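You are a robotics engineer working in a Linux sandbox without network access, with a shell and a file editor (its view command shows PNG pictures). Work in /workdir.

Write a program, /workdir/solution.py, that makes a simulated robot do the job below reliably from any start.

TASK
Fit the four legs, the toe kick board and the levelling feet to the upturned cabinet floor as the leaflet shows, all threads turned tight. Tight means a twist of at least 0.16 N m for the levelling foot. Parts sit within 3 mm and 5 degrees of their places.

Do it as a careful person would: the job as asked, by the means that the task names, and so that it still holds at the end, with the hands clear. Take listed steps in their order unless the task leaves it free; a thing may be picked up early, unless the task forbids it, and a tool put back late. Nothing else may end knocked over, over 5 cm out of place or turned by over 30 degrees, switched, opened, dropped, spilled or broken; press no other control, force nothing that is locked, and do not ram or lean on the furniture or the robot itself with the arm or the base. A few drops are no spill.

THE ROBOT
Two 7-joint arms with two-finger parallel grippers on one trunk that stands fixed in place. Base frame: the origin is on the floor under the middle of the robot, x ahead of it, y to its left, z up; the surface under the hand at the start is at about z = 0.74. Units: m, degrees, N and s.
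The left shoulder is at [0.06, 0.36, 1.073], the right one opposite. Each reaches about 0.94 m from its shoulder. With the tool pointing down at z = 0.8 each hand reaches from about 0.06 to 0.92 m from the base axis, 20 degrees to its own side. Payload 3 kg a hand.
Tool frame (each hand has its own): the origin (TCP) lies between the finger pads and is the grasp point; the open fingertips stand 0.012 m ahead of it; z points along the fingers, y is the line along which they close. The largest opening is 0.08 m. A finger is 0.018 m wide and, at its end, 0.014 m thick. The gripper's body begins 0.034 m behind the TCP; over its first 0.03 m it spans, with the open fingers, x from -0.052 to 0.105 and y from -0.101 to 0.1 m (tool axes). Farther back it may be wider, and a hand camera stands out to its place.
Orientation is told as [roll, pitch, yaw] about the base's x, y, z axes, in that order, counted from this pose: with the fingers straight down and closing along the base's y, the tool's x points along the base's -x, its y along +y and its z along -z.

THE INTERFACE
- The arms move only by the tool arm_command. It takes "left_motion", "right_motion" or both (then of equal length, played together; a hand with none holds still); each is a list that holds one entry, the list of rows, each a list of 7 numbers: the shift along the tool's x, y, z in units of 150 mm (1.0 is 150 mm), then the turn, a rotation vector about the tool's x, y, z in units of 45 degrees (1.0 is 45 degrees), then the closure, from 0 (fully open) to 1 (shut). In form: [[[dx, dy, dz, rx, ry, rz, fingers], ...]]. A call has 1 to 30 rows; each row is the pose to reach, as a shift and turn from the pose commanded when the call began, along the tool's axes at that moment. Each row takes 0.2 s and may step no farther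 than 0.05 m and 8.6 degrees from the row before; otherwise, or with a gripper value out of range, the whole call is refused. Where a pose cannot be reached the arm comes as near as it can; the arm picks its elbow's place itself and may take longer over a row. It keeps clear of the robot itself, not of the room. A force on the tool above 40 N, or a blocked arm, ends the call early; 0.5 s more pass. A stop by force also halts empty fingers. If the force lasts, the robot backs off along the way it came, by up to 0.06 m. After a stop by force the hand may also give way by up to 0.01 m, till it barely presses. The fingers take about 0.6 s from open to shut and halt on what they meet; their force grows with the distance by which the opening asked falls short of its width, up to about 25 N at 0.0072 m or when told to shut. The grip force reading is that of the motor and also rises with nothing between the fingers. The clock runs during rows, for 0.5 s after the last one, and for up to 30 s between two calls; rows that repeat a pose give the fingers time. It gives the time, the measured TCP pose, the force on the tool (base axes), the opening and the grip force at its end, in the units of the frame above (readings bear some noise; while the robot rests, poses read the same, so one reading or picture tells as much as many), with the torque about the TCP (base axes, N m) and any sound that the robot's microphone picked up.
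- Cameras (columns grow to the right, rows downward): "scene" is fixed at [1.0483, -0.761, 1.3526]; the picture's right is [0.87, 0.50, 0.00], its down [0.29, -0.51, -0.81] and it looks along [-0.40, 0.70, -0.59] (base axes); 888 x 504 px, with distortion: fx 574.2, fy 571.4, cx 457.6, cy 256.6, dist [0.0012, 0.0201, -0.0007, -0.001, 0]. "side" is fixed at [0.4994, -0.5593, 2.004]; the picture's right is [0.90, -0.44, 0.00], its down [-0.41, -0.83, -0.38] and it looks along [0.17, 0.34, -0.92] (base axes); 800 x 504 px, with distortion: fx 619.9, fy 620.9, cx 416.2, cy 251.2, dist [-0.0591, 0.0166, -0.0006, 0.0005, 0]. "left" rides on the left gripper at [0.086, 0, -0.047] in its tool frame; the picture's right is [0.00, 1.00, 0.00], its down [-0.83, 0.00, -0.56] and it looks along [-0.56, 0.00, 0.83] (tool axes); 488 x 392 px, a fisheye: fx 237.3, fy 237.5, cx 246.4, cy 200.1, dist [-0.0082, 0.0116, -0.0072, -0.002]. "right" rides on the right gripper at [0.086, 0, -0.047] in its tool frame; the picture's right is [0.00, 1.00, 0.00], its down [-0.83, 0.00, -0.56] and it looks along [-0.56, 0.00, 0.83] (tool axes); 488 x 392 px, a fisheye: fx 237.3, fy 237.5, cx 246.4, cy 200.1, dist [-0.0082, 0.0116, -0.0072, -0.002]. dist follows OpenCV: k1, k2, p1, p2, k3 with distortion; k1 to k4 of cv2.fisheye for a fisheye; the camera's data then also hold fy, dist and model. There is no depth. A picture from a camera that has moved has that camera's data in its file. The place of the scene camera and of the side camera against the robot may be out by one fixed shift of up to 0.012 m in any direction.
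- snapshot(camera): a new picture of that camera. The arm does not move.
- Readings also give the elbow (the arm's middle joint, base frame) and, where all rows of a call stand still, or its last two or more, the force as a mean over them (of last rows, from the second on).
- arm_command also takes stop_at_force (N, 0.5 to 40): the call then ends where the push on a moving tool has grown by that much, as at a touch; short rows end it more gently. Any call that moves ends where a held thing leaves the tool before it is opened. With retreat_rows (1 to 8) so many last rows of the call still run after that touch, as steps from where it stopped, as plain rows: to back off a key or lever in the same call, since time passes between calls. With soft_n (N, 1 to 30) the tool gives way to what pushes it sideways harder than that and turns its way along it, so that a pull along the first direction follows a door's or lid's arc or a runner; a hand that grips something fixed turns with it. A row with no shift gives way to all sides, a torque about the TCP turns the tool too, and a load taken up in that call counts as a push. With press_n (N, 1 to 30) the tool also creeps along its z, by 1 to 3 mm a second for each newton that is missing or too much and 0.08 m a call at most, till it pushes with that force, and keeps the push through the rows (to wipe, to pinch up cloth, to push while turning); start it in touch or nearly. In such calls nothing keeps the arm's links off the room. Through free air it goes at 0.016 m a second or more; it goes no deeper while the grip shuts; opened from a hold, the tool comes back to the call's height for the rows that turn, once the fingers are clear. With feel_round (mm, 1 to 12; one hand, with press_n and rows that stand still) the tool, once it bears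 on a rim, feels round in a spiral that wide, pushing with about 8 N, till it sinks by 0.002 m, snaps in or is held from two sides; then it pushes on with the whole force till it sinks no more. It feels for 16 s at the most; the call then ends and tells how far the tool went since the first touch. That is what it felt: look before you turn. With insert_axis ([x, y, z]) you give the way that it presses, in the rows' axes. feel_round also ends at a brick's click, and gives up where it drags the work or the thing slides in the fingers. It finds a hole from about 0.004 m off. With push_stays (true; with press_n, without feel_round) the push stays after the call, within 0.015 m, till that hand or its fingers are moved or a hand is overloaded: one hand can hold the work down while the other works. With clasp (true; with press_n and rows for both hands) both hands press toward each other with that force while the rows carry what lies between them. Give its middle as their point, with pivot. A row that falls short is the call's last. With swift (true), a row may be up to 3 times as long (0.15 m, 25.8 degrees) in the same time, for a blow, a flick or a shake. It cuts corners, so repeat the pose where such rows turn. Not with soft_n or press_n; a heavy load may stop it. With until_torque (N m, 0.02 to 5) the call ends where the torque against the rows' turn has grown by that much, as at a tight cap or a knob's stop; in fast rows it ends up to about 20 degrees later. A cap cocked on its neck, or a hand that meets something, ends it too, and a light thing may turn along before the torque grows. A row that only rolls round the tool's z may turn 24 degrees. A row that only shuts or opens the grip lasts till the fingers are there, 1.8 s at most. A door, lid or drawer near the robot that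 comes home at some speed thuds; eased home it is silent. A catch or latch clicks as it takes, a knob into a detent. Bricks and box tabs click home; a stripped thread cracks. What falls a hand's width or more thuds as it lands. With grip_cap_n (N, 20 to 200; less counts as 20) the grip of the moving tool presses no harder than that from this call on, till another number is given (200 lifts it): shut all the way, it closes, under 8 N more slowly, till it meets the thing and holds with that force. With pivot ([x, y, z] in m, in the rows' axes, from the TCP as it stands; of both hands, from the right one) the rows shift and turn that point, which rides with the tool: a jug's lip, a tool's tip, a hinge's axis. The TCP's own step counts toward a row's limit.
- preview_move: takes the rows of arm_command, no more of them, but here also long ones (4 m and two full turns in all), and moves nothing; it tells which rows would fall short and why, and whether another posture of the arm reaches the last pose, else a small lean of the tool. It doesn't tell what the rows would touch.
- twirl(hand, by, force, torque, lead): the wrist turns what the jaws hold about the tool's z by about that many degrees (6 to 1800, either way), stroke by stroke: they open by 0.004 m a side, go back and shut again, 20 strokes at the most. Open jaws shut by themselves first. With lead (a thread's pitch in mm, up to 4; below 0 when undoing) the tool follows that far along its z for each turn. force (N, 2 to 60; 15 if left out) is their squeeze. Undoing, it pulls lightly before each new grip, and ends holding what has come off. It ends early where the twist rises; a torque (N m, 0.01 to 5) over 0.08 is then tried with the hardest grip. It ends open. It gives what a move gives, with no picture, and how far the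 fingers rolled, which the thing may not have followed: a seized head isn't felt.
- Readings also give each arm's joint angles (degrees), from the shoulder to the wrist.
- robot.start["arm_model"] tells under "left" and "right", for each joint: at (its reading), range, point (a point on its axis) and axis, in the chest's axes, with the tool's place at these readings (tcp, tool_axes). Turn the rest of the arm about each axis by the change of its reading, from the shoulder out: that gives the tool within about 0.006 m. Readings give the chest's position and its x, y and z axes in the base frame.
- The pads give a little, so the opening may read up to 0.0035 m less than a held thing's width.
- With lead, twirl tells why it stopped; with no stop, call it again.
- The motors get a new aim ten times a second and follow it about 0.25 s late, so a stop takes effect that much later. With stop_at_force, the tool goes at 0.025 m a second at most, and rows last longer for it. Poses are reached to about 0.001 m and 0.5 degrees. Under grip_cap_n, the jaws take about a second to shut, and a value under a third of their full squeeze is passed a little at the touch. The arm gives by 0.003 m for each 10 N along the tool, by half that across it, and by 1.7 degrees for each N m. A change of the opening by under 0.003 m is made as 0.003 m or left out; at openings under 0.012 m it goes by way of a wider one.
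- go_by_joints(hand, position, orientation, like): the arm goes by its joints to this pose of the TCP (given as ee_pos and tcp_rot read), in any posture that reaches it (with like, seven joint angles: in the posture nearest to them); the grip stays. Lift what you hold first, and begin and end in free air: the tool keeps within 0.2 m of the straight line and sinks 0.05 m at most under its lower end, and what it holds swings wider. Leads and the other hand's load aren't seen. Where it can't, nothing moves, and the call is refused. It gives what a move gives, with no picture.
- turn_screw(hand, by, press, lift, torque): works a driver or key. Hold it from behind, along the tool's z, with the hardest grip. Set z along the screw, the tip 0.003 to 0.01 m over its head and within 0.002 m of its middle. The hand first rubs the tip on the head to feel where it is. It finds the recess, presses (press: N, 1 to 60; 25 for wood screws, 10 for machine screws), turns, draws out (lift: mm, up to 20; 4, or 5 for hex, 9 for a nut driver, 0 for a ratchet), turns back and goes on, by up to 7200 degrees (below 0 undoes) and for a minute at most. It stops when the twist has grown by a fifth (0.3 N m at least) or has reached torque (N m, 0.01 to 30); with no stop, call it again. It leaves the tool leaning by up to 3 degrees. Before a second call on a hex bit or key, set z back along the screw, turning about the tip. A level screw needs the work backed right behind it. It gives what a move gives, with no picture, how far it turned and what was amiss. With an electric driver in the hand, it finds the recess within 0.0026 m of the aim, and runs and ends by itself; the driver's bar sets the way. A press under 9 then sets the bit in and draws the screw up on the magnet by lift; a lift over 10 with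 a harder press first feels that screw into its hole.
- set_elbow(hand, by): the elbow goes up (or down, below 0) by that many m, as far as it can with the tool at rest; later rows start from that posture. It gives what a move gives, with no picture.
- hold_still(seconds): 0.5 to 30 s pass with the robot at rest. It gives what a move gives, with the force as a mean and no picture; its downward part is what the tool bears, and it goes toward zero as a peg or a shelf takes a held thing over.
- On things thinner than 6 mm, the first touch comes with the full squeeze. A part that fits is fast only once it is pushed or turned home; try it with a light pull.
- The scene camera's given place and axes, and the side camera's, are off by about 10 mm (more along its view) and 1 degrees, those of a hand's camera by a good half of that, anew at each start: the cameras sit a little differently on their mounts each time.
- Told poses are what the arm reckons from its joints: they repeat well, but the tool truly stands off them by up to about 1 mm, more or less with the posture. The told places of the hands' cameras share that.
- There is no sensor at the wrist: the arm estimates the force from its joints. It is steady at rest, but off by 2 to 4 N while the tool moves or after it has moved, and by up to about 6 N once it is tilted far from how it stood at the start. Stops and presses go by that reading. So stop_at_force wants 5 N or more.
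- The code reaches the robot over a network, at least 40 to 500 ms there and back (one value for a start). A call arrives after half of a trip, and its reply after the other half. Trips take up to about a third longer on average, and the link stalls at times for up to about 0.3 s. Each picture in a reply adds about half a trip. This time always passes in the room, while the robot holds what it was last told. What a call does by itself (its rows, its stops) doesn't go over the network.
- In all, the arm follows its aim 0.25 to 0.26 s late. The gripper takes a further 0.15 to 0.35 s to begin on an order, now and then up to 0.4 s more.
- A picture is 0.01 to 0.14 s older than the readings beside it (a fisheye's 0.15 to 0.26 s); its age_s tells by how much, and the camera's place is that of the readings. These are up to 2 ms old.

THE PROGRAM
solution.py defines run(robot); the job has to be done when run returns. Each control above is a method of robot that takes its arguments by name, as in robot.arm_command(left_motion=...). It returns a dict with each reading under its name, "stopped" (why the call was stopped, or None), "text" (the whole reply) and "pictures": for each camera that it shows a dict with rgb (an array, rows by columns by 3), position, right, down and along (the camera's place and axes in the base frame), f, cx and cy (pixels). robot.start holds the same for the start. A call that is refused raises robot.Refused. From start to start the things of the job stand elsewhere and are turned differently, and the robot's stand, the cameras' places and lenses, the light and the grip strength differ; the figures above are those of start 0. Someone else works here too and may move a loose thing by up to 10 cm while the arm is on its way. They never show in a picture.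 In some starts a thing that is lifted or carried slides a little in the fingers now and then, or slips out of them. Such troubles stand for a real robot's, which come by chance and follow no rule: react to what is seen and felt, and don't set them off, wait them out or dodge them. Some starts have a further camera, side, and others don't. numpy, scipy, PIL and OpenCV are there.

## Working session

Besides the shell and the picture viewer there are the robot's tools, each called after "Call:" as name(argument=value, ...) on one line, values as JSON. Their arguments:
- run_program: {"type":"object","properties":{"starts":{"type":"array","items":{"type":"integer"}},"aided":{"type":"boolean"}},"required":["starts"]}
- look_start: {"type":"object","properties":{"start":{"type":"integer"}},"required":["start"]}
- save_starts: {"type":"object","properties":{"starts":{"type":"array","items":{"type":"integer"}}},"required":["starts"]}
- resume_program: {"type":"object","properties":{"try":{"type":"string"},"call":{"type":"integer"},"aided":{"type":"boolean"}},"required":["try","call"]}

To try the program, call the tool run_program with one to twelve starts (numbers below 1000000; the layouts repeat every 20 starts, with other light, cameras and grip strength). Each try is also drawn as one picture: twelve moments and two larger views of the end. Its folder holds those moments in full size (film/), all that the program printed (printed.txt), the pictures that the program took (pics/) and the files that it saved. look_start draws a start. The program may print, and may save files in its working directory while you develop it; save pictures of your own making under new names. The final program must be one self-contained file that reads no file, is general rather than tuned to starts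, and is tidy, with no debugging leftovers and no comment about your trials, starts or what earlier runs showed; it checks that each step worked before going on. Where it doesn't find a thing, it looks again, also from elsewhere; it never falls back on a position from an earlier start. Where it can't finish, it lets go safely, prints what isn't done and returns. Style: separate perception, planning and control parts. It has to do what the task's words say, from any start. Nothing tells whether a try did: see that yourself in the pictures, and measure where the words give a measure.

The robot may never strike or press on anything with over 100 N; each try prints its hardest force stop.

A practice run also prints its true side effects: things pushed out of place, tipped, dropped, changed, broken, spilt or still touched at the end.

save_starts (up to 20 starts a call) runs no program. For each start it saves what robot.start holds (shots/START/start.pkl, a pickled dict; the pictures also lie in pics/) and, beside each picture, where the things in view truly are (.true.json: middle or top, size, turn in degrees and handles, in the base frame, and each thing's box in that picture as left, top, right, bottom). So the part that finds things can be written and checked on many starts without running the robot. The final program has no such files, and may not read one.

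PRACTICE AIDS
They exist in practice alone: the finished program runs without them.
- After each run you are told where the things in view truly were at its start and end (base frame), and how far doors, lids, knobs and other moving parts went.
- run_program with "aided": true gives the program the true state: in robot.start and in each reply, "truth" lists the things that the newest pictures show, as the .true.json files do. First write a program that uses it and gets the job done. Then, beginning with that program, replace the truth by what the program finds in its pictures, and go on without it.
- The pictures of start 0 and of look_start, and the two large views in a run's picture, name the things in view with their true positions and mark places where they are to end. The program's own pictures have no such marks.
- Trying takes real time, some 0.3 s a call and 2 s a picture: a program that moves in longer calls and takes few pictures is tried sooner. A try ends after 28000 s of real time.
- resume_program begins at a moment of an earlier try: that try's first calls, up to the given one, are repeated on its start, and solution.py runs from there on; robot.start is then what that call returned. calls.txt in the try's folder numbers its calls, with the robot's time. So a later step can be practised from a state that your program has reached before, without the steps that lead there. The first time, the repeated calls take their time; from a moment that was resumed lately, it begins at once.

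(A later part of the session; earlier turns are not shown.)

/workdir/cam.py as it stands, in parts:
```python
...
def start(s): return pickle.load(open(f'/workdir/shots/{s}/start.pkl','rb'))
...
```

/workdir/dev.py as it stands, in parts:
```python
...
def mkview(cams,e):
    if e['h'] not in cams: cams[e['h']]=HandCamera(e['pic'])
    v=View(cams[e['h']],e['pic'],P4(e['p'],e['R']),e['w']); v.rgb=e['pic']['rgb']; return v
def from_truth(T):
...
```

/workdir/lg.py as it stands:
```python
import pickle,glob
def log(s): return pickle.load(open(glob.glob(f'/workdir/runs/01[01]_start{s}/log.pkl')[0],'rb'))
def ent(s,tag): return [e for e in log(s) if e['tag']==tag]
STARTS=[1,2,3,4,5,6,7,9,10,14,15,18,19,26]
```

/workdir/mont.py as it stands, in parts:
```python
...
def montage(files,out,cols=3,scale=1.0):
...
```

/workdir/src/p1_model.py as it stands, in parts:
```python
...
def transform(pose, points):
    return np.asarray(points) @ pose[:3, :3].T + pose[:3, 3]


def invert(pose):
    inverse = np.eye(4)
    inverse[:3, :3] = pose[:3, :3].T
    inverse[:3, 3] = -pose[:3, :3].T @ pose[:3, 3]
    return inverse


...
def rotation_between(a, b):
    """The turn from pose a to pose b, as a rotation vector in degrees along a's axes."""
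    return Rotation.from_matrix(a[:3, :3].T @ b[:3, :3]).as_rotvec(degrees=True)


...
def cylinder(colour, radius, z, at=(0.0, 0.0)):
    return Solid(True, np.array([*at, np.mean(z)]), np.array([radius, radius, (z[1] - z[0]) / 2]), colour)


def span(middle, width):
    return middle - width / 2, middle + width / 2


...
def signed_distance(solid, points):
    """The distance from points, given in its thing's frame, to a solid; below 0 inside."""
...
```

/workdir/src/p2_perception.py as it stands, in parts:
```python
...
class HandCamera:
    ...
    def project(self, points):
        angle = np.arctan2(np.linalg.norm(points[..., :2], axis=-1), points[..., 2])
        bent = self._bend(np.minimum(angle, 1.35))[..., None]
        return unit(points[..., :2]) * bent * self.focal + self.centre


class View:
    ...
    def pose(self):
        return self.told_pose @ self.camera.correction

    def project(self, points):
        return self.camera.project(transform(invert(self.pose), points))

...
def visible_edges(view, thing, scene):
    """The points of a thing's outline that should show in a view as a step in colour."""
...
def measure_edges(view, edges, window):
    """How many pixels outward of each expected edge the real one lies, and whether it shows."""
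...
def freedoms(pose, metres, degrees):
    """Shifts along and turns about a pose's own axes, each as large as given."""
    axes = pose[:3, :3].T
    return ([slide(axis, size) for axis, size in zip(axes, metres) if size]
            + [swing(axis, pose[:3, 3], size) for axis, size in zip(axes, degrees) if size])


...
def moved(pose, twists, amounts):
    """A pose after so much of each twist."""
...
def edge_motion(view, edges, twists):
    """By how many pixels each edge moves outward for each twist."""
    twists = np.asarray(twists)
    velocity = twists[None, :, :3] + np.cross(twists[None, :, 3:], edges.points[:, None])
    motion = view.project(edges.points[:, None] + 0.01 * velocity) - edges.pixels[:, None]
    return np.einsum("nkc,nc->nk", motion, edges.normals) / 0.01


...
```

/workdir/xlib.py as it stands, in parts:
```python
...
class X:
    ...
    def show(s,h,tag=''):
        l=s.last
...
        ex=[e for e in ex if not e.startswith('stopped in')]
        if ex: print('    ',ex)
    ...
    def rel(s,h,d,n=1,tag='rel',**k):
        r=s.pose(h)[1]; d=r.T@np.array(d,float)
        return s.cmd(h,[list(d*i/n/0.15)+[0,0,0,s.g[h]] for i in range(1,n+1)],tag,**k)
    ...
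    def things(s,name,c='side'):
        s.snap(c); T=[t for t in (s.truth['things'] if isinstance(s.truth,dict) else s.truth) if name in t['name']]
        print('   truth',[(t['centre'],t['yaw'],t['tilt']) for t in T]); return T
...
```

```bash
cd /workdir && cat xlib.py exp5.py mont.py surv.py && ls runs runs/010_start3 shots/0 shots/0/pics && cat shots/0/pics/*right*.true.json | head -80
```

```text
import numpy as np, time, pickle
from scipy.spatial.transform import Rotation as Rot
R0=np.diag([-1.,1,-1])
def rpy(r,p,y): return Rot.from_euler('xyz',[r,p,y],degrees=True).as_matrix()@R0
def tool(yaw,tilt=0): return Rot.from_euler('z',yaw,degrees=True).as_matrix()@Rot.from_euler('y',-tilt,degrees=True).as_matrix()@R0
class X:
    def __init__(s,robot):
        s.r=robot; s.last=robot.start; s.g={h:(0 if s.last[h+'_gripper_width']>0.078 else 1) for h in('left','right')}
    def pose(s,h): return np.array(s.last[h+'_ee_pos']),rpy(*s.last[h+'_tcp_rot'])
    def show(s,h,tag=''):
        l=s.last
        print(tag,'t',l['t'],h,l[h+'_ee_pos'],l[h+'_tcp_rot'],'F',l[h+'_ft_force'],'Mz',l[h+'_moment'][2],'w',l[h+'_gripper_width'],l[h+'_grasp_force'],(l['stopped'] or '')[:90],flush=True)
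        ex=[x for x in l['text'].split('\n') if not x.startswith(('t:','left_','right_','chest','left joints','right joints'))]
        ex=[e for e in ex if not e.startswith('stopped in')]
        if ex: print('    ',ex)
    def rows(s,h,P,R,step=0.04,astep=8.0):
        p,r=s.pose(h); d=r.T@(np.array(P)-p); w=Rot.from_matrix(r.T@R).as_rotvec(degrees=True)
        n=int(max(1,np.ceil(np.linalg.norm(d)/step),np.ceil(np.linalg.norm(w)/astep)))
        return [list(d*k/n/0.15)+list(w*k/n/45)+[s.g[h]] for k in range(1,n+1)]
    def cmd(s,h,rows,tag='',**k):
        s.last=s.r.arm_command(**{h+'_motion':[[[float(v) for v in r] for r in rows]]},**k); s.show(h,tag); return s.last
    def go(s,h,P,R=None,step=0.04,tag='go',**k):
        if R is None: R=s.pose(h)[1]
        return s.cmd(h,s.rows(h,P,R,step),tag+str(np.round(P,4).tolist()),**k)
    def grip(s,h,w,**k):
        s.g[h]=1-w/0.08; return s.cmd(h,[[0]*6+[s.g[h]]],'grip',**k)
    def still(s,h,n,**k): return s.cmd(h,[[0]*6+[s.g[h]]]*n,'still',**k)
    def snap(s,c):
        r=s.r.snapshot(camera=c); s.truth=r.get('truth'); return r['pictures'][c]
    def rel(s,h,d,n=1,tag='rel',**k):
        r=s.pose(h)[1]; d=r.T@np.array(d,float)
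        return s.cmd(h,[list(d*i/n/0.15)+[0,0,0,s.g[h]] for i in range(1,n+1)],tag,**k)
    def hold(s,h,t):
        s.last=s.r.hold_still(seconds=t); s.show(h,'hold')
    def things(s,name,c='side'):
        s.snap(c); T=[t for t in (s.truth['things'] if isinstance(s.truth,dict) else s.truth) if name in t['name']]
        print('   truth',[(t['centre'],t['yaw'],t['tilt']) for t in T]); return T
    def at(s,h,P,R=None,step=0.04,fix=True):
        if R is None: R=s.pose(h)[1]
        for i in range(2 if fix else 1):
            rows=s.rows(h,P,R,step); rows=rows+[rows[-1]]*3
            s.last=s.r.arm_command(**{h+'_motion':[[[float(v) for v in r] for r in rows]]})
            if s.last['stopped']: break
        s.show(h,'at'+str(np.round(P,4).tolist()))
def frame(f):
    a=np.radians(f['yaw']); return np.array(f['centre'])*[1,1,0],np.array([np.cos(a),np.sin(a),0]),np.array([-np.sin(a),np.cos(a),0])
Z=np.array([0,0,1.]);L='left';Rr='right'
import json
LOG=[]
def see(x,h,tag):
    r=x.r.snapshot(camera=h); T=r['truth']; p,R=x.pose(h)
    LOG.append(dict(tag=tag,h=h,pic=r['pictures'][h],truth=T,p=p,R=R,w=x.last[h+'_gripper_width'],t=x.last['t']))
    return T
def get(T,n): return [t for t in T if n in t['name']]
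def held(x,h,n,tag):
    T=get(see(x,h,tag),n); p,R=x.pose(h)
    if not T: print('##',tag,'unseen',x.last[h+'_gripper_width']); return None
    t=min(T,key=lambda t:np.linalg.norm(t['centre']-p)); d=np.array(t['centre'])-p
    print('##',tag,'t',x.last['t'],np.round(d*1000,1),t['yaw'],t['tilt'],'w',x.last[h+'_gripper_width']); return t
def nearest(T,n,P): return min(get(T,n),key=lambda t:np.linalg.norm(np.array(t['centre'][:2])-P[:2]))
def floor(x,h,tag,f=None):
    F=get(see(x,h,tag),'floor'); f=F[0] if F else f; print('##',tag,'floor',f['centre'],f['yaw']); return f
PARK={L:[0.5,0.45,1.05],Rr:[0.5,-0.45,1.05]}
def run(robot):
    try: job(robot)
    finally: pickle.dump(LOG,open('log.pkl','wb'))
def job(robot):
    x=X(robot)
    x.at(L,PARK[L],fix=False)
    f=get(robot.start['truth'],'floor')[0]; print('## start floor',f['centre'],f['yaw'])
    for P,y in (([0.66,-0.2,0.98],0),([0.72,-0.18,0.93],90),([0.72,-0.25,0.93],-75)):
        x.at(Rr,P,tool(y),fix=False); f=floor(x,Rr,'cal',f)
    c,ex,ey=frame(f); s=c+0.105*ex-0.075*ey
    x.at(Rr,s+0.87*Z,tool(f['yaw']+90),fix=False); f=floor(x,Rr,'predrag',f); c,ex,ey=frame(f); s=c+0.105*ex-0.075*ey
    x.at(Rr,s+0.778*Z,tool(f['yaw']+90),fix=False); x.grip(Rr,0)
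    x.at(Rr,[0.625,-0.315,0.778],tool(0),step=0.01)
    x.grip(Rr,0.08); x.at(Rr,[0.625,-0.315,0.93],fix=False); f=floor(x,Rr,'dragged',f)
    for k,(h,xl,hd,tl,sx,sy) in enumerate([(Rr,0.655,0,0,1,1),(Rr,0.725,25,14,1,-1),(L,0.795,-20,15,-1,1),(L,0.865,-20,15,-1,-1)]):
        if k==2:
            for P,y in (([0.6,-0.08,0.96],0),([0.66,-0.06,0.93],-90),([0.62,-0.12,0.93],45)):
                x.at(L,P,tool(y),fix=False); f=floor(x,L,'cal',f)
            x.at(L,[0.62,0.1,0.95],tool(0),fix=False); see(x,L,'rack')
        x.at(h,[xl,0.135,0.94],tool(hd,tl),fix=False); x.at(h,[xl,0.135,0.88]); t=held(x,h,'leg',f'leg{k} pre'); xl,yl,_=t['centre']
        x.at(h,[xl,yl,0.822],step=0.025); x.grip(h,0)
        x.rel(h,[0,0,0.025],5); x.at(h,[xl,yl,0.94],fix=False); held(x,h,'leg',f'leg{k} lifted')
        c,ex,ey=frame(f);s=c+sx*0.105*ex+sy*0.075*ey; R=tool(hd+f['yaw']+90,tl)
        x.at(h,s+0.94*Z,R,fix=False); t=held(x,h,'leg',f'leg{k} carried'); f=(get(LOG[-1]['truth'],'floor') or [f])[0]; print('##',f['centre'],f['yaw'])
        if x.last[h+'_gripper_width']>0.02:
            c,ex,ey=frame(f);s=c+sx*0.105*ex+sy*0.075*ey; d=np.array(t['centre'])-x.pose(h)[0]
            x.at(h,s+0.84*Z-d,tool(hd+f['yaw']+90,tl)); held(x,h,'leg',f'leg{k} hover')
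            x.rel(h,[0,0,-0.05],3,stop_at_force=6)
        x.grip(h,0.08); x.rel(h,[0,0,0.1],4); held(x,h,'leg',f'leg{k} done')
        if k%2: x.at(h,PARK[h],tool(0),fix=False)
    h=Rr
    x.at(h,[0.68,-0.44,0.95],tool(0),fix=False); b=held(x,h,'board','board look'); f=(get(LOG[-1]['truth'],'floor') or [f])[0]
    x.at(h,[0.76,-0.5,0.9],tool(0)); b=held(x,h,'board','board pre'); bx,by,_=b['centre']
    x.at(h,[bx,by-0.028,0.822]); x.grip(h,0); x.rel(h,[0,0,0.03],5); x.at(h,[bx,by-0.028,0.95],fix=False); held(x,h,'board','board lifted')
    c,ex,ey=frame(f); s=c+0.1155*ey
    x.at(h,s+0.95*Z,tool(f['yaw']+180)); b=held(x,h,'board','board carried')
    if x.last[h+'_gripper_width']>0.006:
        x.at(h,s+0.90*Z); held(x,h,'board','board hover'); x.rel(h,[0,0,-0.08],3,stop_at_force=7)
    x.grip(h,0.04); x.rel(h,[0,0,0.1],3); x.grip(h,0.08); held(x,h,'board','board done')
    for k,(h,xl,hd,tl,sx,sy) in enumerate([(Rr,0.655,0,0,1,1),(Rr,0.725,0,0,1,-1),(L,0.795,0,0,-1,-1),(L,0.865,-22,22,-1,1)]):
        x.at(h,[xl,0.065,0.93],tool(hd,tl),fix=False); x.at(h,[xl,0.065,0.84]); t=held(x,h,'foot',f'foot{k} pre'); xl,yl,_=t['centre']
        x.at(h,[xl,yl,0.7835+0.0001*tl],step=0.025); x.grip(h,0)
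        x.rel(h,[0,0,0.03],5); x.at(h,[xl,yl,0.93],fix=False); held(x,h,'foot',f'foot{k} lifted')
        c,ex,ey=frame(f);s=c+sx*0.105*ex+sy*0.075*ey
        x.at(h,s+0.93*Z,fix=False); t=held(x,h,'foot',f'foot{k} carried'); f=(get(LOG[-1]['truth'],'floor') or [f])[0]; print('##',f['centre'],f['yaw'])
        if x.last[h+'_gripper_width']>0.02:
            s=np.array(nearest(LOG[-1]['truth'],'leg',s)['centre'])*[1,1,0]; d=np.array(t['centre'])-x.pose(h)[0]
            x.at(h,s+0.882*Z-d); held(x,h,'foot',f'foot{k} hover')
            x.rel(h,[0,0,-0.04],3,stop_at_force=6)
            if k==0: x.last=robot.twirl(hand=h,by=1500,force=20,torque=0.25,lead=4); x.show(h,'## twirl')
        x.grip(h,0.08); x.rel(h,[0,0,0.06],3); held(x,h,'foot',f'foot{k} done')
        if k%2: x.at(h,PARK[h],tool(0),fix=False)
import sys,glob,cv2,numpy as np
def montage(files,out,cols=3,scale=1.0):
    ims=[cv2.imread(f) if isinstance(f,str) else f for f in files]
    ims=[cv2.resize(i,None,fx=scale,fy=scale,interpolation=cv2.INTER_CUBIC if scale>1 else cv2.INTER_AREA) for i in ims]
    h=max(i.shape[0] for i in ims);w=max(i.shape[1] for i in ims)
    rows=(len(ims)+cols-1)//cols; W=np.zeros((rows*h,cols*w,3),np.uint8)
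    for k,i in enumerate(ims):
        W[k//cols*h:k//cols*h+i.shape[0],k%cols*w:k%cols*w+i.shape[1]]=i
        if isinstance(files[k],str): cv2.putText(W,files[k].split('/')[-1][:-4],(k%cols*w+3,k//cols*h+14),0,0.5,(0,255,255),1)
    cv2.imwrite(out,W)
if __name__=='__main__':
    montage(sys.argv[4:],sys.argv[1],int(sys.argv[2]),float(sys.argv[3]))
import sys,re,glob,numpy as np
for d in sys.argv[1:]:
    print(d,end=': ')
    for l in open(d+'/out.txt'):
        m=re.match(r'## (\w+) (lifted|carried|hover) t ([\d.]+) \[(.*)\] (\S+) (\S+) w (\S+)',l)
        if m:
            v=np.array(m[4].split(),float); n=m[1][:3]; ref={'leg':[0,0,-24],'boa':None,'foo':[0,0,-19.5]}[n]
            bad=abs(v[2]+28)>2 if ref is None else np.abs(v-ref).max()>2.6
            if bad or float(m[6])>1: print('|',m[1],m[2],v,m[5],m[6],m[7],end=' ')
        if 'unseen' in l or 'short' in l or 'sound' in l or 'heard' in l: print('|',l.strip()[:150],end=' ')
    fl=re.findall(r'## \w+ floor (.*)',open(d+'/out.txt').read()); print('floor',fl[0],fl[4],fl[5])
    t=open(d+'/out.txt').read(); i=t.find('## twirl'); print('   ',t[i:i+330].split('\ngrip')[0].replace('\n',''))
runs:
002_start11
003_start0
004_start0
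005_start0
006_start0
007_start0
008_start0
009_start0
010_start1
010_start2
010_start3
010_start4
010_start5
010_start6
011_start10
011_start14
011_start15
011_start18
011_start19
011_start26
011_start7
011_start9

runs/010_start3:
calls.txt
film
film.png
log.pkl
out.txt
pics
printed.txt
solution.py

shots/0:
pics
start.pkl

shots/0/pics:
000_left.json
000_left.png
000_left.true.json
000_right.json
000_right.png
000_right.true.json
000_scene.json
000_scene.png
000_scene.true.json
000_side.json
000_side.png
000_side.true.json
{"time_s": 0.0, "things": [{"name": "cabinet floor", "centre": [0.773, -0.177, 0.76], "size": [0.304, 0.26, 0.04], "yaw": -95.0, "tilt": 0, "foot_top_z": [0.74, 0.78], "box": [215, 120, 411, 271]}, {"name": "cabinet leg", "centre": [0.655, 0.135, 0.798], "size": [0.034, 0.034, 0.09], "yaw": -90.0, "tilt": 0, "foot_top_z": [0.753, 0.843], "box": [462, 154, 499, 193]}, {"name": "cabinet leg", "centre": [0.725, 0.135, 0.798], "size": [0.034, 0.034, 0.09], "yaw": -90.0, "tilt": 0, "foot_top_z": [0.753, 0.843], "box": [450, 188, 483, 227]}, {"name": "cabinet leg", "centre": [0.795, 0.135, 0.798], "size": [0.034, 0.034, 0.09], "yaw": -90.0, "tilt": 0, "foot_top_z": [0.753, 0.843], "box": [435, 215, 469, 257]}, {"name": "cabinet leg", "centre": [0.865, 0.135, 0.798], "size": [0.034, 0.034, 0.09], "yaw": -90.0, "tilt": 0, "foot_top_z": [0.753, 0.843], "box": [420, 239, 454, 281]}, {"name": "toe kick board", "centre": [0.76, -0.472, 0.794], "size": [0.304, 0.068, 0.092], "yaw": -180.0, "tilt": 0, "foot_top_z": [0.748, 0.84], "box": [59, 107, 161, 277]}, {"name": "levelling foot", "centre": [0.655, 0.065, 0.765], "size": [0.05, 0.05, 0.037], "yaw": -90.0, "tilt": 0, "foot_top_z": [0.746, 0.783], "box": [436, 144, 462, 177]}, {"name": "levelling foot", "centre":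 [0.725, 0.065, 0.765], "size": [0.05, 0.05, 0.037], "yaw": -90.0, "tilt": 0, "foot_top_z": [0.746, 0.783], "box": [425, 181, 448, 210]}, {"name": "levelling foot", "centre": [0.795, 0.065, 0.765], "size": [0.05, 0.05, 0.037], "yaw": -90.0, "tilt": 0, "foot_top_z": [0.746, 0.783], "box": [411, 213, 434, 238]}, {"name": "levelling foot", "centre": [0.865, 0.065, 0.765], "size": [0.05, 0.05, 0.037], "yaw": -90.0, "tilt": 0, "foot_top_z": [0.746, 0.783], "box": [397, 240, 421, 263]}]}
```

View /workdir/pics/m.png

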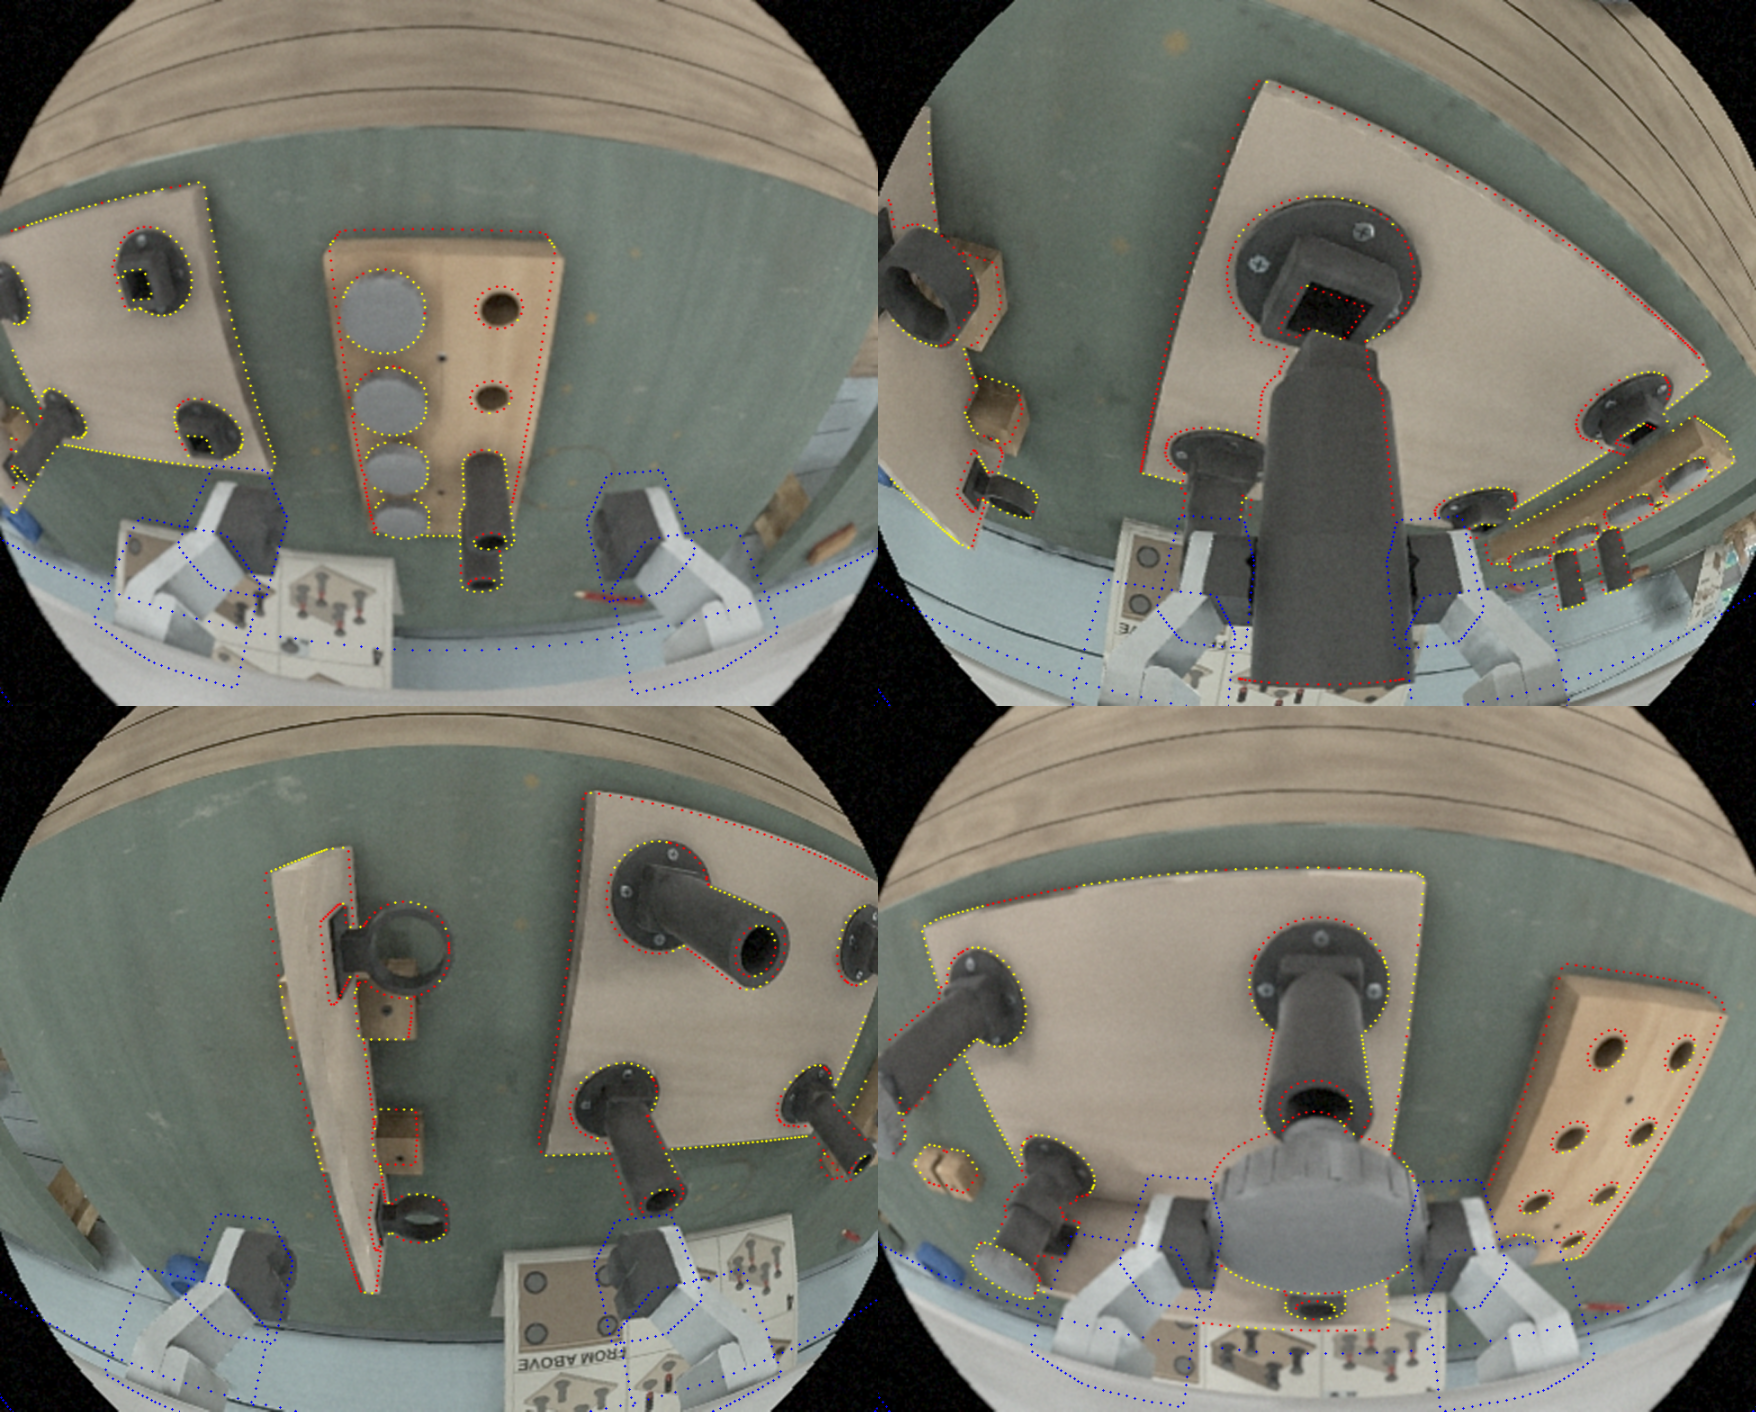

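View /workdir/start0/pics/000_scene.png

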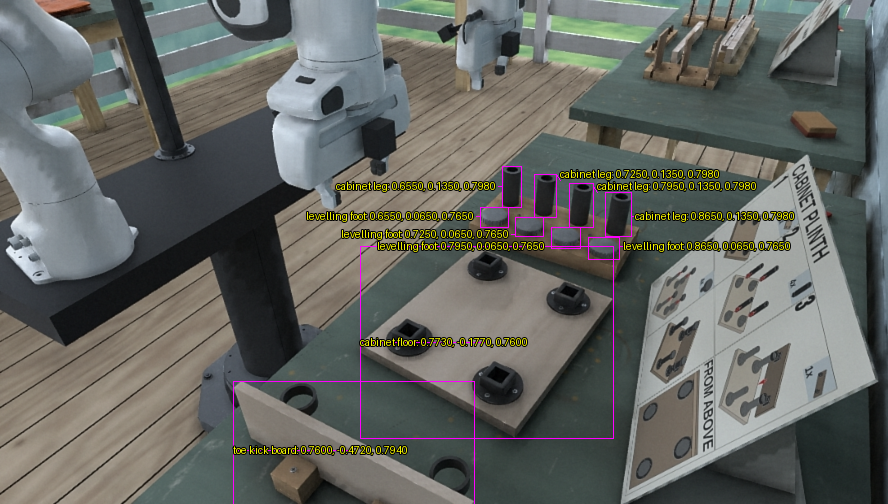

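```bash
cd /workdir && cat > z.py <<'E'
from dev import *
ims=[]
def crop(s,tag,x0,y0,w=160,h=130,k=3.5):
    e=ent(s,tag)[0]; im=e['pic']['rgb'][y0:y0+h,x0:x0+w]; im=(255*np.clip(im/np.percentile(im,99.5),0,1)**.7).astype('uint8')
    ims.append(cv2.resize(im,None,fx=k,fy=k,interpolation=cv2.INTER_CUBIC)[...,::-1].copy())
crop(3,'foot2 lifted',165,200);crop(3,'foot3 lifted',165,200);crop(3,'foot3 pre',165,130)
crop(3,'board pre',190,30);crop(3,'board hover',40,150);crop(3,'leg2 lifted',165,150)
mont.montage(ims,'pics/m.png',3,1.0)
E
python z.py; grep -l "tilt" /dev/null; python - <<'E'
from lg import *
for e in log(15):
    t=[(t['name'][-4:],t['centre'],t['tilt']) for t in e['truth'] if t['tilt']>20]
    if t: print(e['tag'],e['h'],t)
E
```

```text
leg2 done left [(' leg', [0.801, -0.036, 0.764], 99)]
leg3 pre left [(' leg', [0.801, -0.036, 0.764], 99)]
leg3 lifted left [(' leg', [0.801, -0.036, 0.764], 99)]
leg3 carried left [(' leg', [0.801, -0.036, 0.764], 99)]
leg3 hover left [(' leg', [0.801, -0.036, 0.764], 99)]
leg3 done left [(' leg', [0.801, -0.036, 0.764], 99)]
board look right [(' leg', [0.801, -0.036, 0.764], 99)]
board pre right [(' leg', [0.801, -0.036, 0.764], 99)]
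board lifted right [(' leg', [0.801, -0.036, 0.764], 99)]
board carried right [(' leg', [0.801, -0.036, 0.764], 99)]
board hover right [(' leg', [0.801, -0.036, 0.764], 99)]
board done right [(' leg', [0.801, -0.036, 0.764], 99)]
foot0 pre right [(' leg', [0.801, -0.036, 0.764], 99)]
foot0 lifted right [(' leg', [0.801, -0.036, 0.764], 99)]
foot0 carried right [(' leg', [0.801, -0.036, 0.764], 99)]
foot0 done right [(' leg', [0.801, -0.036, 0.764], 99)]
foot1 pre right [(' leg', [0.801, -0.036, 0.764], 99)]
foot1 lifted right [(' leg', [0.801, -0.036, 0.764], 99)]
foot1 carried right [(' leg', [0.801, -0.036, 0.764], 99)]
foot1 hover right [(' leg', [0.801, -0.036, 0.764], 99)]
foot1 done right [(' leg', [0.801, -0.036, 0.764], 99)]
foot2 pre left [(' leg', [0.801, -0.036, 0.764], 99)]
foot2 lifted left [(' leg', [0.801, -0.036, 0.764], 99)]
foot2 carried left [(' leg', [0.801, -0.036, 0.764], 99), ('foot', [0.694, -0.008, 0.764], 83)]
foot2 done left [(' leg', [0.801, -0.036, 0.764], 99), ('foot', [0.704, -0.025, 0.757], 56)]
foot3 pre left [(' leg', [0.801, -0.036, 0.764], 99), ('foot', [0.704, -0.025, 0.757], 56)]
foot3 lifted left [(' leg', [0.801, -0.036, 0.764], 99), ('foot', [0.704, -0.025, 0.757], 56)]
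foot3 carried left [(' leg', [0.801, -0.036, 0.764], 99), ('foot', [0.704, -0.025, 0.757], 56)]
foot3 hover left [(' leg', [0.801, -0.036, 0.764], 99), ('foot', [0.704, -0.025, 0.757], 56)]
foot3 done left [(' leg', [0.797, -0.037, 0.764], 99), ('foot', [0.704, -0.025, 0.757], 56), ('foot', [0.911, -0.031, 0.757], 56)]
```

View /workdir/pics/m.png

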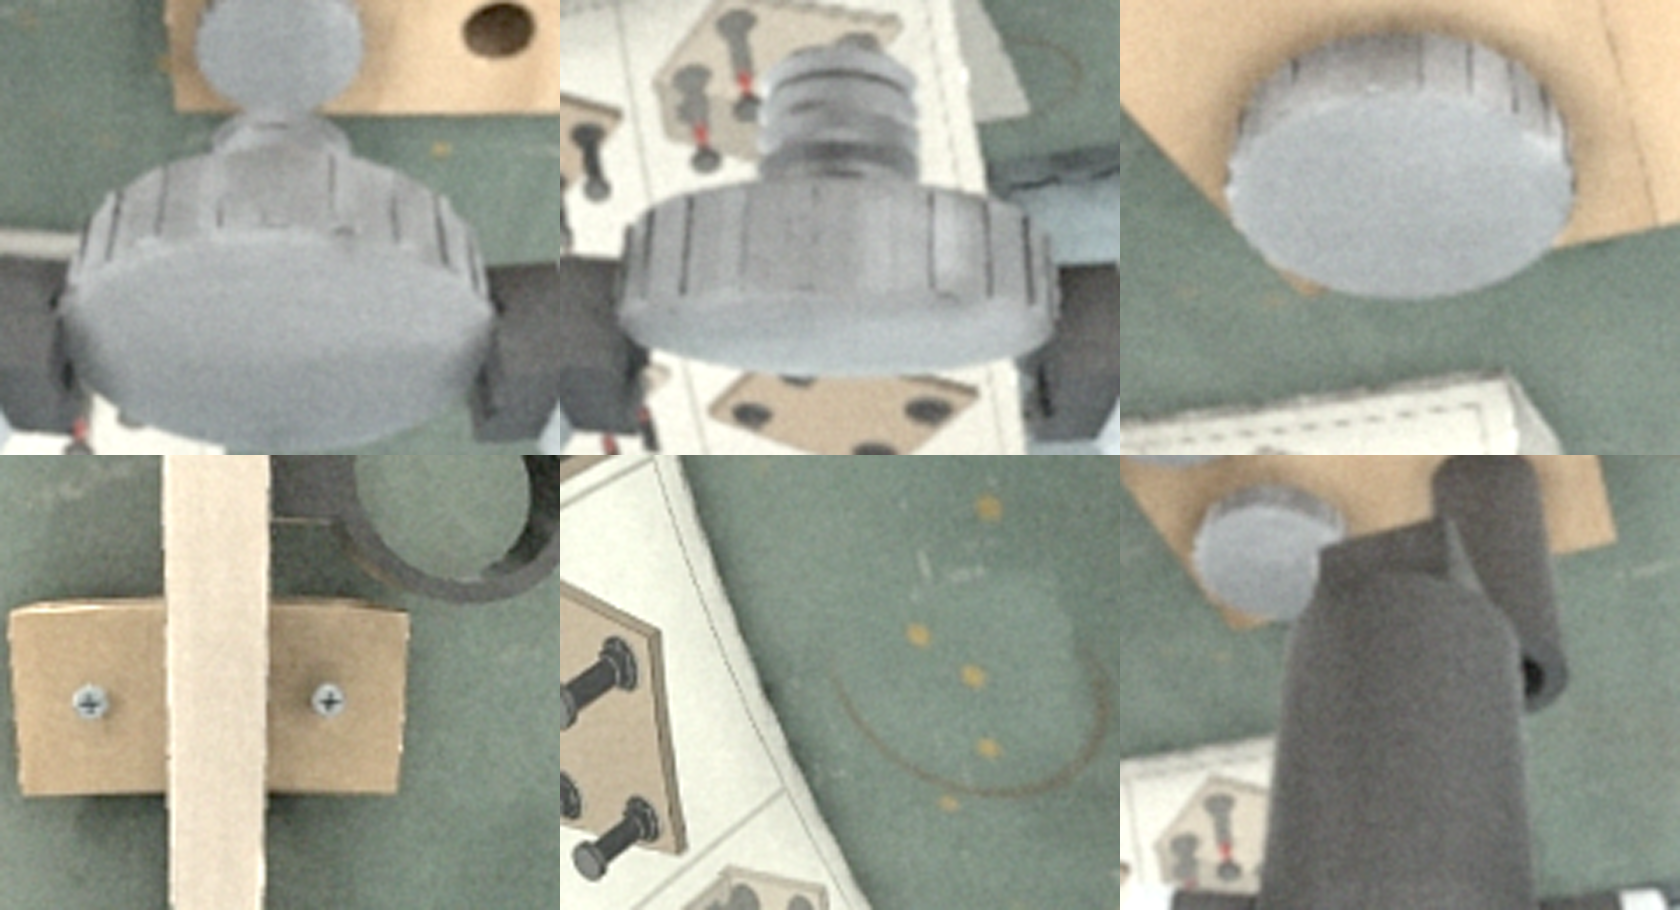

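```bash
cd /workdir && cat > dims.py <<'E'
# joint fit of shape dims + camera mounts on survey data
from dev import *
import pickle,sys
D=dict(fl=.304,fw=.26,ft=.018,sx=.105,sy=.075,fr=.034,fh=.004,sw=.037,sh=.022,bw=.020,
 rl=.28,rw=.14,rh=.03,rx=.76,ry=.1,hl=.012,hf=.0105,
 hx=.055,hw=.03,hy=.04,hh=.03,
 lr=.017,lh=.073,pw=.018,lb=.010,Fr=.025,Ft=.013,sr=.009,sl=.024,
 bl=.304,bt=.012,bh=.092,ro=.040,rr=.022,r0=-.006,r1=.010,nw=.02,cw=.036,ch=.03,ct=.003)
def shapes(d):
    g=type('g',(),d)
    return {"floor":[box("wood",span(0,g.fl),span(0,g.fw),(-g.ft,0))]+[s for a in(1,-1) for b in(1,-1) for x,y in[(a*g.sx,b*g.sy)] for s in(cylinder("black",g.fr,(0,g.fh),(x,y)),box("black",span(x,g.sw),span(y,g.sw),(0,g.sh)),box("hollow",span(x,g.bw),span(y,g.bw),span(g.sh,.0002)))],
    "rack":[box("oak",span(g.rx-.76,g.rl),span(g.ry-.1,g.rw),(-.03,g.rh-.03))]+[cylinder("hole",r,span(g.rh-.03,.0002),at) for k,r in(('leg',g.hl),('foot',g.hf)) for at in HOLES[k]],
    "holder":[box("oak",span(x*g.hx,g.hw),(.007*s,g.hy*s),(0,g.hh)) for x in(-1,1) for s in(-1,1)],
    "leg":[cylinder("black",g.lr,(.073-g.lh,.073)),box("black",span(0,g.pw),span(0,g.pw),(-.017,.073-g.lh)),cylinder("hollow",g.lb,span(.073,.0002))],
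    "foot":[cylinder("grey",g.Fr,(.013-g.Ft,.013)),cylinder("grey",g.sr,(-g.sl,.013-g.Ft))],
    "board":[box("wood",span(0,g.bl),span(0,g.bt),span(0,g.bh))]+[s for x in(-g.sx,g.sx) for s in(cylinder("black",g.rr,(g.r0,g.r1),(x,-g.ro)),box("black",span(x,g.nw),(-.021,-.006),(g.r0,g.r1)),box("black",span(x,g.cw),(-.006-g.ct,-.006),span((g.r0+g.r1)/2,g.ch)))]}
def point_jac(thing,pts,S0,Sk):
    P=transform(invert(thing.pose),pts); so=S0[thing.kind]
    idx=np.argmin([abs(signed_distance(s,P))+1e-7*k for k,s in enumerate(so)],0)
    C=np.array([s.centre for s in so])[idx];H=np.array([s.half for s in so])[idx];U=(P-C)/H
    return np.stack([(np.array([s.centre for s in S[thing.kind]])[idx]+U*np.array([s.half for s in S[thing.kind]])[idx]-P)@thing.pose[:3,:3].T for S in Sk],1)
if __name__=='__main__':
  names=list(D); data=[]; CAL=pickle.load(open('cal.pkl','rb')); use=[1,2,3,5,6,10,18,19]
  for s in use:
    cams={}
    for e in log(s):
        if e['tag'].split()[-1] in('pre','hover','cal','rack','look','done','dragged'):
            v=mkview(cams,e); v.tones=None; v.rgb=None; sc=[t for t in from_truth(e['truth'])]; data.append([s,e['h'],v,sc,e['tag'],[t.pose for t in sc],np.zeros(6+4*len(sc)),v.told_pose])
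    for h in cams: cams[h].correction=CAL[s][h]
  keys=sorted({(d[0],d[1]) for d in data}); N=len(names)+1; mount=freedoms(np.eye(4),[.004]*3,[.5]*3); bias=0
  A={k:np.zeros(6) for k in keys}
  for k in keys: C=CAL[k[0]][k[1]]; A[k]=np.r_[C[:3,3]/.004,rotation_between(np.eye(4),C)/.5]
  for win in(10,8,6,4,3,2,2,2):
    S0=shapes(D); Sk=[shapes({**D,n:D[n]+1e-4}) for n in names]; M=N+6*len(keys); Hh=np.zeros((M,M)); g=np.zeros(M); back=[]; res=[]
    for d in data:
        s,h,v,sc,tag,pri,am,told=d; J=[];O=[]; k=N+6*keys.index((s,h))
        for t in sc: t.solids=S0[t.kind]
        sv=1 if tag.split()[-1] in('pre','hover') else 1.5
        tws=[freedoms(p,[.0004*(t.kind not in('rack','holder'))+1e-6]*3,(0,0,.3 if t.kind not in('rack','holder') else 1e-3)) for t,p in zip(sc,pri)]
        for i,t in enumerate(sc):
            e=visible_edges(v,t,sc)
            if not len(e.points): continue
            o,ok=measure_edges(v,e,win); j=np.zeros((len(o),N+6+len(am)))
            dp=point_jac(t,e.points,S0,Sk); j[:,:N-1]=np.einsum('nkc,nc->nk',v.project(e.points[:,None]+dp)-e.pixels[:,None],e.normals)*10
            j[:,N-1]=np.sign(USUAL_COLOURS[e.outside,0]-USUAL_COLOURS[e.inside,0]); o=o-bias*j[:,N-1]
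            j[:,N:N+6]=-edge_motion(v,e,freedoms(v.pose,[.004]*3,[.5]*3)); j[:,N+6:N+12]=-edge_motion(v,e,freedoms(v.gripper.pose,[.0005*sv]*3,[.1*sv]*3))
            j[:,N+12+4*i:N+16+4*i]=edge_motion(v,e,tws[i]); J.append(j[ok]);O.append(o[ok])
        if not J: continue
        J=np.vstack(J);O=np.concatenate(O); w=1/(1+(O/(.6*win))**2)**2/(.4*win)**2; res.append(O)
        H=J.T*w@J; b=J.T*w@O; n=N+6; Hl=np.linalg.inv(H[n:,n:]+np.eye(len(am))); bl=b[n:]-am
        ix=np.r_[0:N,k:k+6]; Hh[np.ix_(ix,ix)]+=H[:n,:n]-H[:n,n:]@Hl@H[n:,:n]; g[ix]+=b[:n]-H[:n,n:]@Hl@bl; back.append((d,ix,Hl,bl,H[n:,:n],tws,sv))
    Hh+=np.eye(M)*.3; g[N:]-=.3*np.concatenate([A[k] for k in keys]); x=np.linalg.solve(Hh,g)
    for i,n in enumerate(names): D[n]+=x[i]*1e-3
    bias+=x[N-1]
    for i,k in enumerate(keys): A[k]+=x[N+6*i:N+6*i+6]
    for d,ix,Hl,bl,Hc,tws,sv in back:
        s,h,v,sc,tag,pri,am,told=d; am+=Hl@(bl-Hc@x[ix]); v.camera.correction=moved(np.eye(4),mount,A[s,h])
        v.told_pose=moved(told,freedoms(v.gripper.pose,[.0005*sv]*3,[.1*sv]*3),am[:6])
        for i,t in enumerate(sc): t.pose=moved(pri[i],tws[i],am[6+4*i:10+4*i])
    r=np.concatenate(res); print(win,len(r),'med',np.median(abs(r)).round(3),'bias',round(bias,2),flush=True)
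  print({n:round(v*1e3,2) for n,v in D.items()})
  for k in keys: print(k,A[k][:3]*4,A[k][3:]*.5,'old',CAL[k[0]][k[1]][:3,3]*1e3, 'arm',np.std([d[6][:6] for d in data if (d[0],d[1])==k and d[4][-3:] in('pre','ver')],0)*[.5,.5,.5,.1,.1,.1])
  pickle.dump((D,{k:moved(np.eye(4),mount,A[k]) for k in keys}),open('dims.pkl','wb'))
E
time python dims.py
```

```text
10 181943 med 0.834 bias -0.15
8 184014 med 0.266 bias -0.15
6 184039 med 0.239 bias -0.15
4 183559 med 0.222 bias -0.15
3 183262 med 0.203 bias -0.16
2 182682 med 0.191 bias -0.17
2 182726 med 0.179 bias -0.17
2 182737 med 0.178 bias -0.17
{'fl': np.float64(303.32), 'fw': np.float64(258.89), 'ft': np.float64(17.49), 'sx': np.float64(104.97), 'sy': np.float64(75.01), 'fr': np.float64(33.89), 'fh': np.float64(3.33), 'sw': np.float64(36.19), 'sh': np.float64(20.5), 'bw': np.float64(22.68), 'rl': np.float64(279.78), 'rw': np.float64(139.88), 'rh': np.float64(30.23), 'rx': np.float64(760.39), 'ry': np.float64(100.23), 'hl': np.float64(12.25), 'hf': np.float64(11.57), 'hx': np.float64(59.91), 'hw': np.float64(39.24), 'hy': np.float64(39.36), 'hh': np.float64(32.17), 'lr': np.float64(16.82), 'lh': np.float64(73.29), 'pw': np.float64(20.78), 'lb': np.float64(10.86), 'Fr': np.float64(25.0), 'Ft': np.float64(11.62), 'sr': np.float64(10.26), 'sl': np.float64(21.39), 'bl': np.float64(303.65), 'bt': np.float64(11.68), 'bh': np.float64(91.27), 'ro': np.float64(40.03), 'rr': np.float64(21.34), 'r0': np.float64(-6.26), 'r1': np.float64(9.98), 'nw': np.float64(17.15), 'cw': np.float64(39.22), 'ch': np.float64(29.2), 'ct': np.float64(2.96)}
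(1, 'left') [  3.98   1.59 -10.07] [-0.66  0.44  0.33] old [  2.88   2.08 -10.14] arm [0.31 0.2  0.16 0.04 0.03 0.03]
(1, 'right') [ 1.32  2.79 -2.14] [-0.43  0.04 -0.14] old [ 1.28  4.29 -2.36] arm [0.18 0.36 0.44 0.04 0.04 0.04]
(2, 'left') [ 0.8   0.86 -4.1 ] [ 0.16 -0.14  0.27] old [ 1.3   1.29 -4.18] arm [0.3  0.21 0.13 0.03 0.04 0.04]
(2, 'right') [-3.61 -1.57  2.68] [-1.02 -0.25  0.  ] old [-3.12 -1.51  1.56] arm [0.54 0.26 0.22 0.05 0.04 0.02]
(3, 'left') [ 0.03  1.03 -1.81] [-0.48 -0.02 -0.66] old [ 0.72  1.93 -1.75] arm [0.36 0.15 0.19 0.03 0.05 0.03]
(3, 'right') [-2.93 -5.91  3.81] [ 0.1  -0.28  0.06] old [-1.6  -5.65  3.11] arm [0.62 0.33 0.3  0.04 0.04 0.04]
(5, 'left') [-1.09  7.65  1.85] [-0.44 -0.85 -0.11] old [-1.8   7.85  1.47] arm [0.09 0.12 0.22 0.06 0.02 0.03]
(5, 'right') [2.2  0.02 5.14] [-0.02  0.25  0.05] old [2.68 1.55 5.16] arm [0.15 0.52 0.35 0.03 0.04 0.03]
(6, 'left') [ 1.35 -1.39 -0.33] [-0.02 -0.28 -0.11] old [ 1.88 -2.25 -1.65] arm [0.27 0.26 0.19 0.04 0.03 0.03]
(6, 'right') [ 1.13 -0.95  0.53] [-0.38  0.32 -0.16] old [ 0.17 -0.7  -0.71] arm [0.42 0.76 0.43 0.03 0.04 0.04]
(10, 'left') [1.82 8.38 2.81] [-0.09 -0.09 -0.28] old [2.05 8.1  2.03] arm [0.27 0.18 0.19 0.05 0.03 0.03]
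(10, 'right') [-4.21  1.11  5.42] [-0.5   0.14  0.53] old [-5.63  1.84  4.81] arm [0.53 0.55 0.32 0.05 0.07 0.04]
(18, 'left') [ 0.34  3.01 -6.85] [-0.17  0.84  0.28] old [ 0.98  3.81 -5.98] arm [0.14 0.27 0.3  0.09 0.06 0.03]
(18, 'right') [-2.28  5.38 11.58] [0.24 0.22 0.15] old [-1.36  6.21 11.66] arm [0.27 0.16 0.35 0.07 0.06 0.02]
(19, 'left') [ 2.4   4.61 -4.17] [-0.03 -0.05 -0.13] old [ 2.65  4.92 -4.31] arm [0.27 0.28 0.28 0.04 0.03 0.02]
(19, 'right') [-4.32 -3.25 -7.5 ] [0.1  0.38 0.11] old [-3.04 -2.61 -7.63] arm [0.36 0.45 0.34 0.05 0.05 0.02]
real	2m17.929s
user	4m24.882s
sys	0m1.239s
```

```bash
cd /workdir
grep -n -i twirl runs/010_start3/calls.txt | cut -c1-200; sed -n '/## twirl/,+4p' runs/010_start3/out.txt
python - <<'E'
import pickle,numpy as np
for s in (0,3,7,12,19):
    d=pickle.load(open(f'/workdir/shots/{s}/start.pkl','rb')); print(s,d['chest position'] if 'chest position' in d else [k for k in d],d['left_ee_pos'],d['right_ee_pos'],d['right_tcp_rot'])
print(d['arm_model']['right'])
E
cat > exp6.py <<'E'
def run(robot):
    x=X(robot); h=Rr; x.show(h,'start')
    for tq in (0.25,0.35,0.5,0.7,1.0,1.5):
        x.last=robot.twirl(hand=h,by=1080 if tq==0.25 else 120,force=20,torque=tq,lead=4); x.show(h,f'twirl {tq}'); x.things('foot',h); x.things('floor',h)
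    x.g[h]=0; x.rel(h,[0,0,0.08],3)
    for rows in ([[0,0,-0.2,0,0,0,0]],[[0,0,-0.2,0,0,0,0],[-1.5,0,0,0,0,0,0],[1.5,0,0,0,0,0,0]],[[0,0,0,0,0,3.5,0],[0,0,0,0,0,0,0],[0,0,0,0,0,-3.5,0]]):
        r=robot.preview_move(right_motion=[rows]); print({k:v for k,v in r.items() if k!='pictures'})
E
cat xlib.py exp6.py > solution.py
```

```text
141:141 287.2 s twirl
## twirl t 287.2 right [0.7783, -0.3162, 0.8701] [-0.1, 0.0, -109.7] F [0.7, -1.5, 2.3] Mz -0.06 w 0.0728 0.0 
     ['fingers rolled: 1010.0', 'strokes: 7']
grip t 288.2 right [0.7783, -0.3162, 0.8701] [-0.1, -0.1, -109.7] F [0.8, -1.5, 2.1] Mz -0.07 w 0.0799 0.2 
rel t 289.4 right [0.7777, -0.3158, 0.9299] [-0.1, -0.1, -109.6] F [2.3, -0.3, 1.7] Mz -0.24 w 0.0799 0.0 
## foot0 done t 289.4 [  0.3  -0.2 -80.9] -13.0 0 w 0.0799
0 [-0.0001, -0.0, 1.073] [0.5576, 0.2219, 0.9823] [0.6343, -0.2857, 1.0103] [0.0, 0.0, 0.0]
3 [-0.0, -0.0001, 1.073] [0.6426, 0.2519, 1.0604] [0.6435, -0.1936, 1.0295] [0.0, 0.0, 0.1]
7 [0.0002, 0.0001, 1.073] [0.6014, 0.322, 1.0288] [0.6632, -0.2152, 1.0307] [-0.1, 0.0, 0.0]
12 [0.0001, -0.0, 1.073] [0.6138, 0.3311, 1.0653] [0.5456, -0.2362, 1.0446] [0.0, 0.0, -0.1]
19 [0.0, -0.0001, 1.0731] [0.504, 0.2722, 1.0034] [0.4785, -0.2213, 1.0891] [0.0, 0.0, 0.0]
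{'at': [9.18, -19.43, 8.51, 136.46, 3.15, 62.81, 15.79], 'range': [[-164.0, 164.0], [-99.0, 99.0], [-164.0, 164.0], [6.0, 174.0], [-164.0, 164.0], [-33.0, 179.0], [-209.0, 119.0]], 'point': [[0.06, -0.36, 0.0], [0.06, -0.36, 0.0], [-0.0438, -0.3768, 0.298], [0.0302, -0.3524, 0.3251], [0.3939, -0.245, 0.2229], [0.3939, -0.245, 0.2229], [0.4786, -0.2212, 0.1159]], 'axis': [[0.0, 0.0, 1.0], [-0.1596, 0.9872, 0.0], [-0.3284, -0.0531, 0.9431], [-0.2956, 0.9541, -0.0492], [0.856, 0.2416, -0.457], [-0.2718, 0.9624, -0.0003], [0.0001, -0.0003, -1.0]], 'slides': [False, False, False, False, False, False, False], 'tcp': [0.4786, -0.2212, 0.0159], 'tool_axes': [[-1.0, 0.0004, -0.0001], [0.0004, 1.0, -0.0003], [0.0001, -0.0003, -1.0]]}
```

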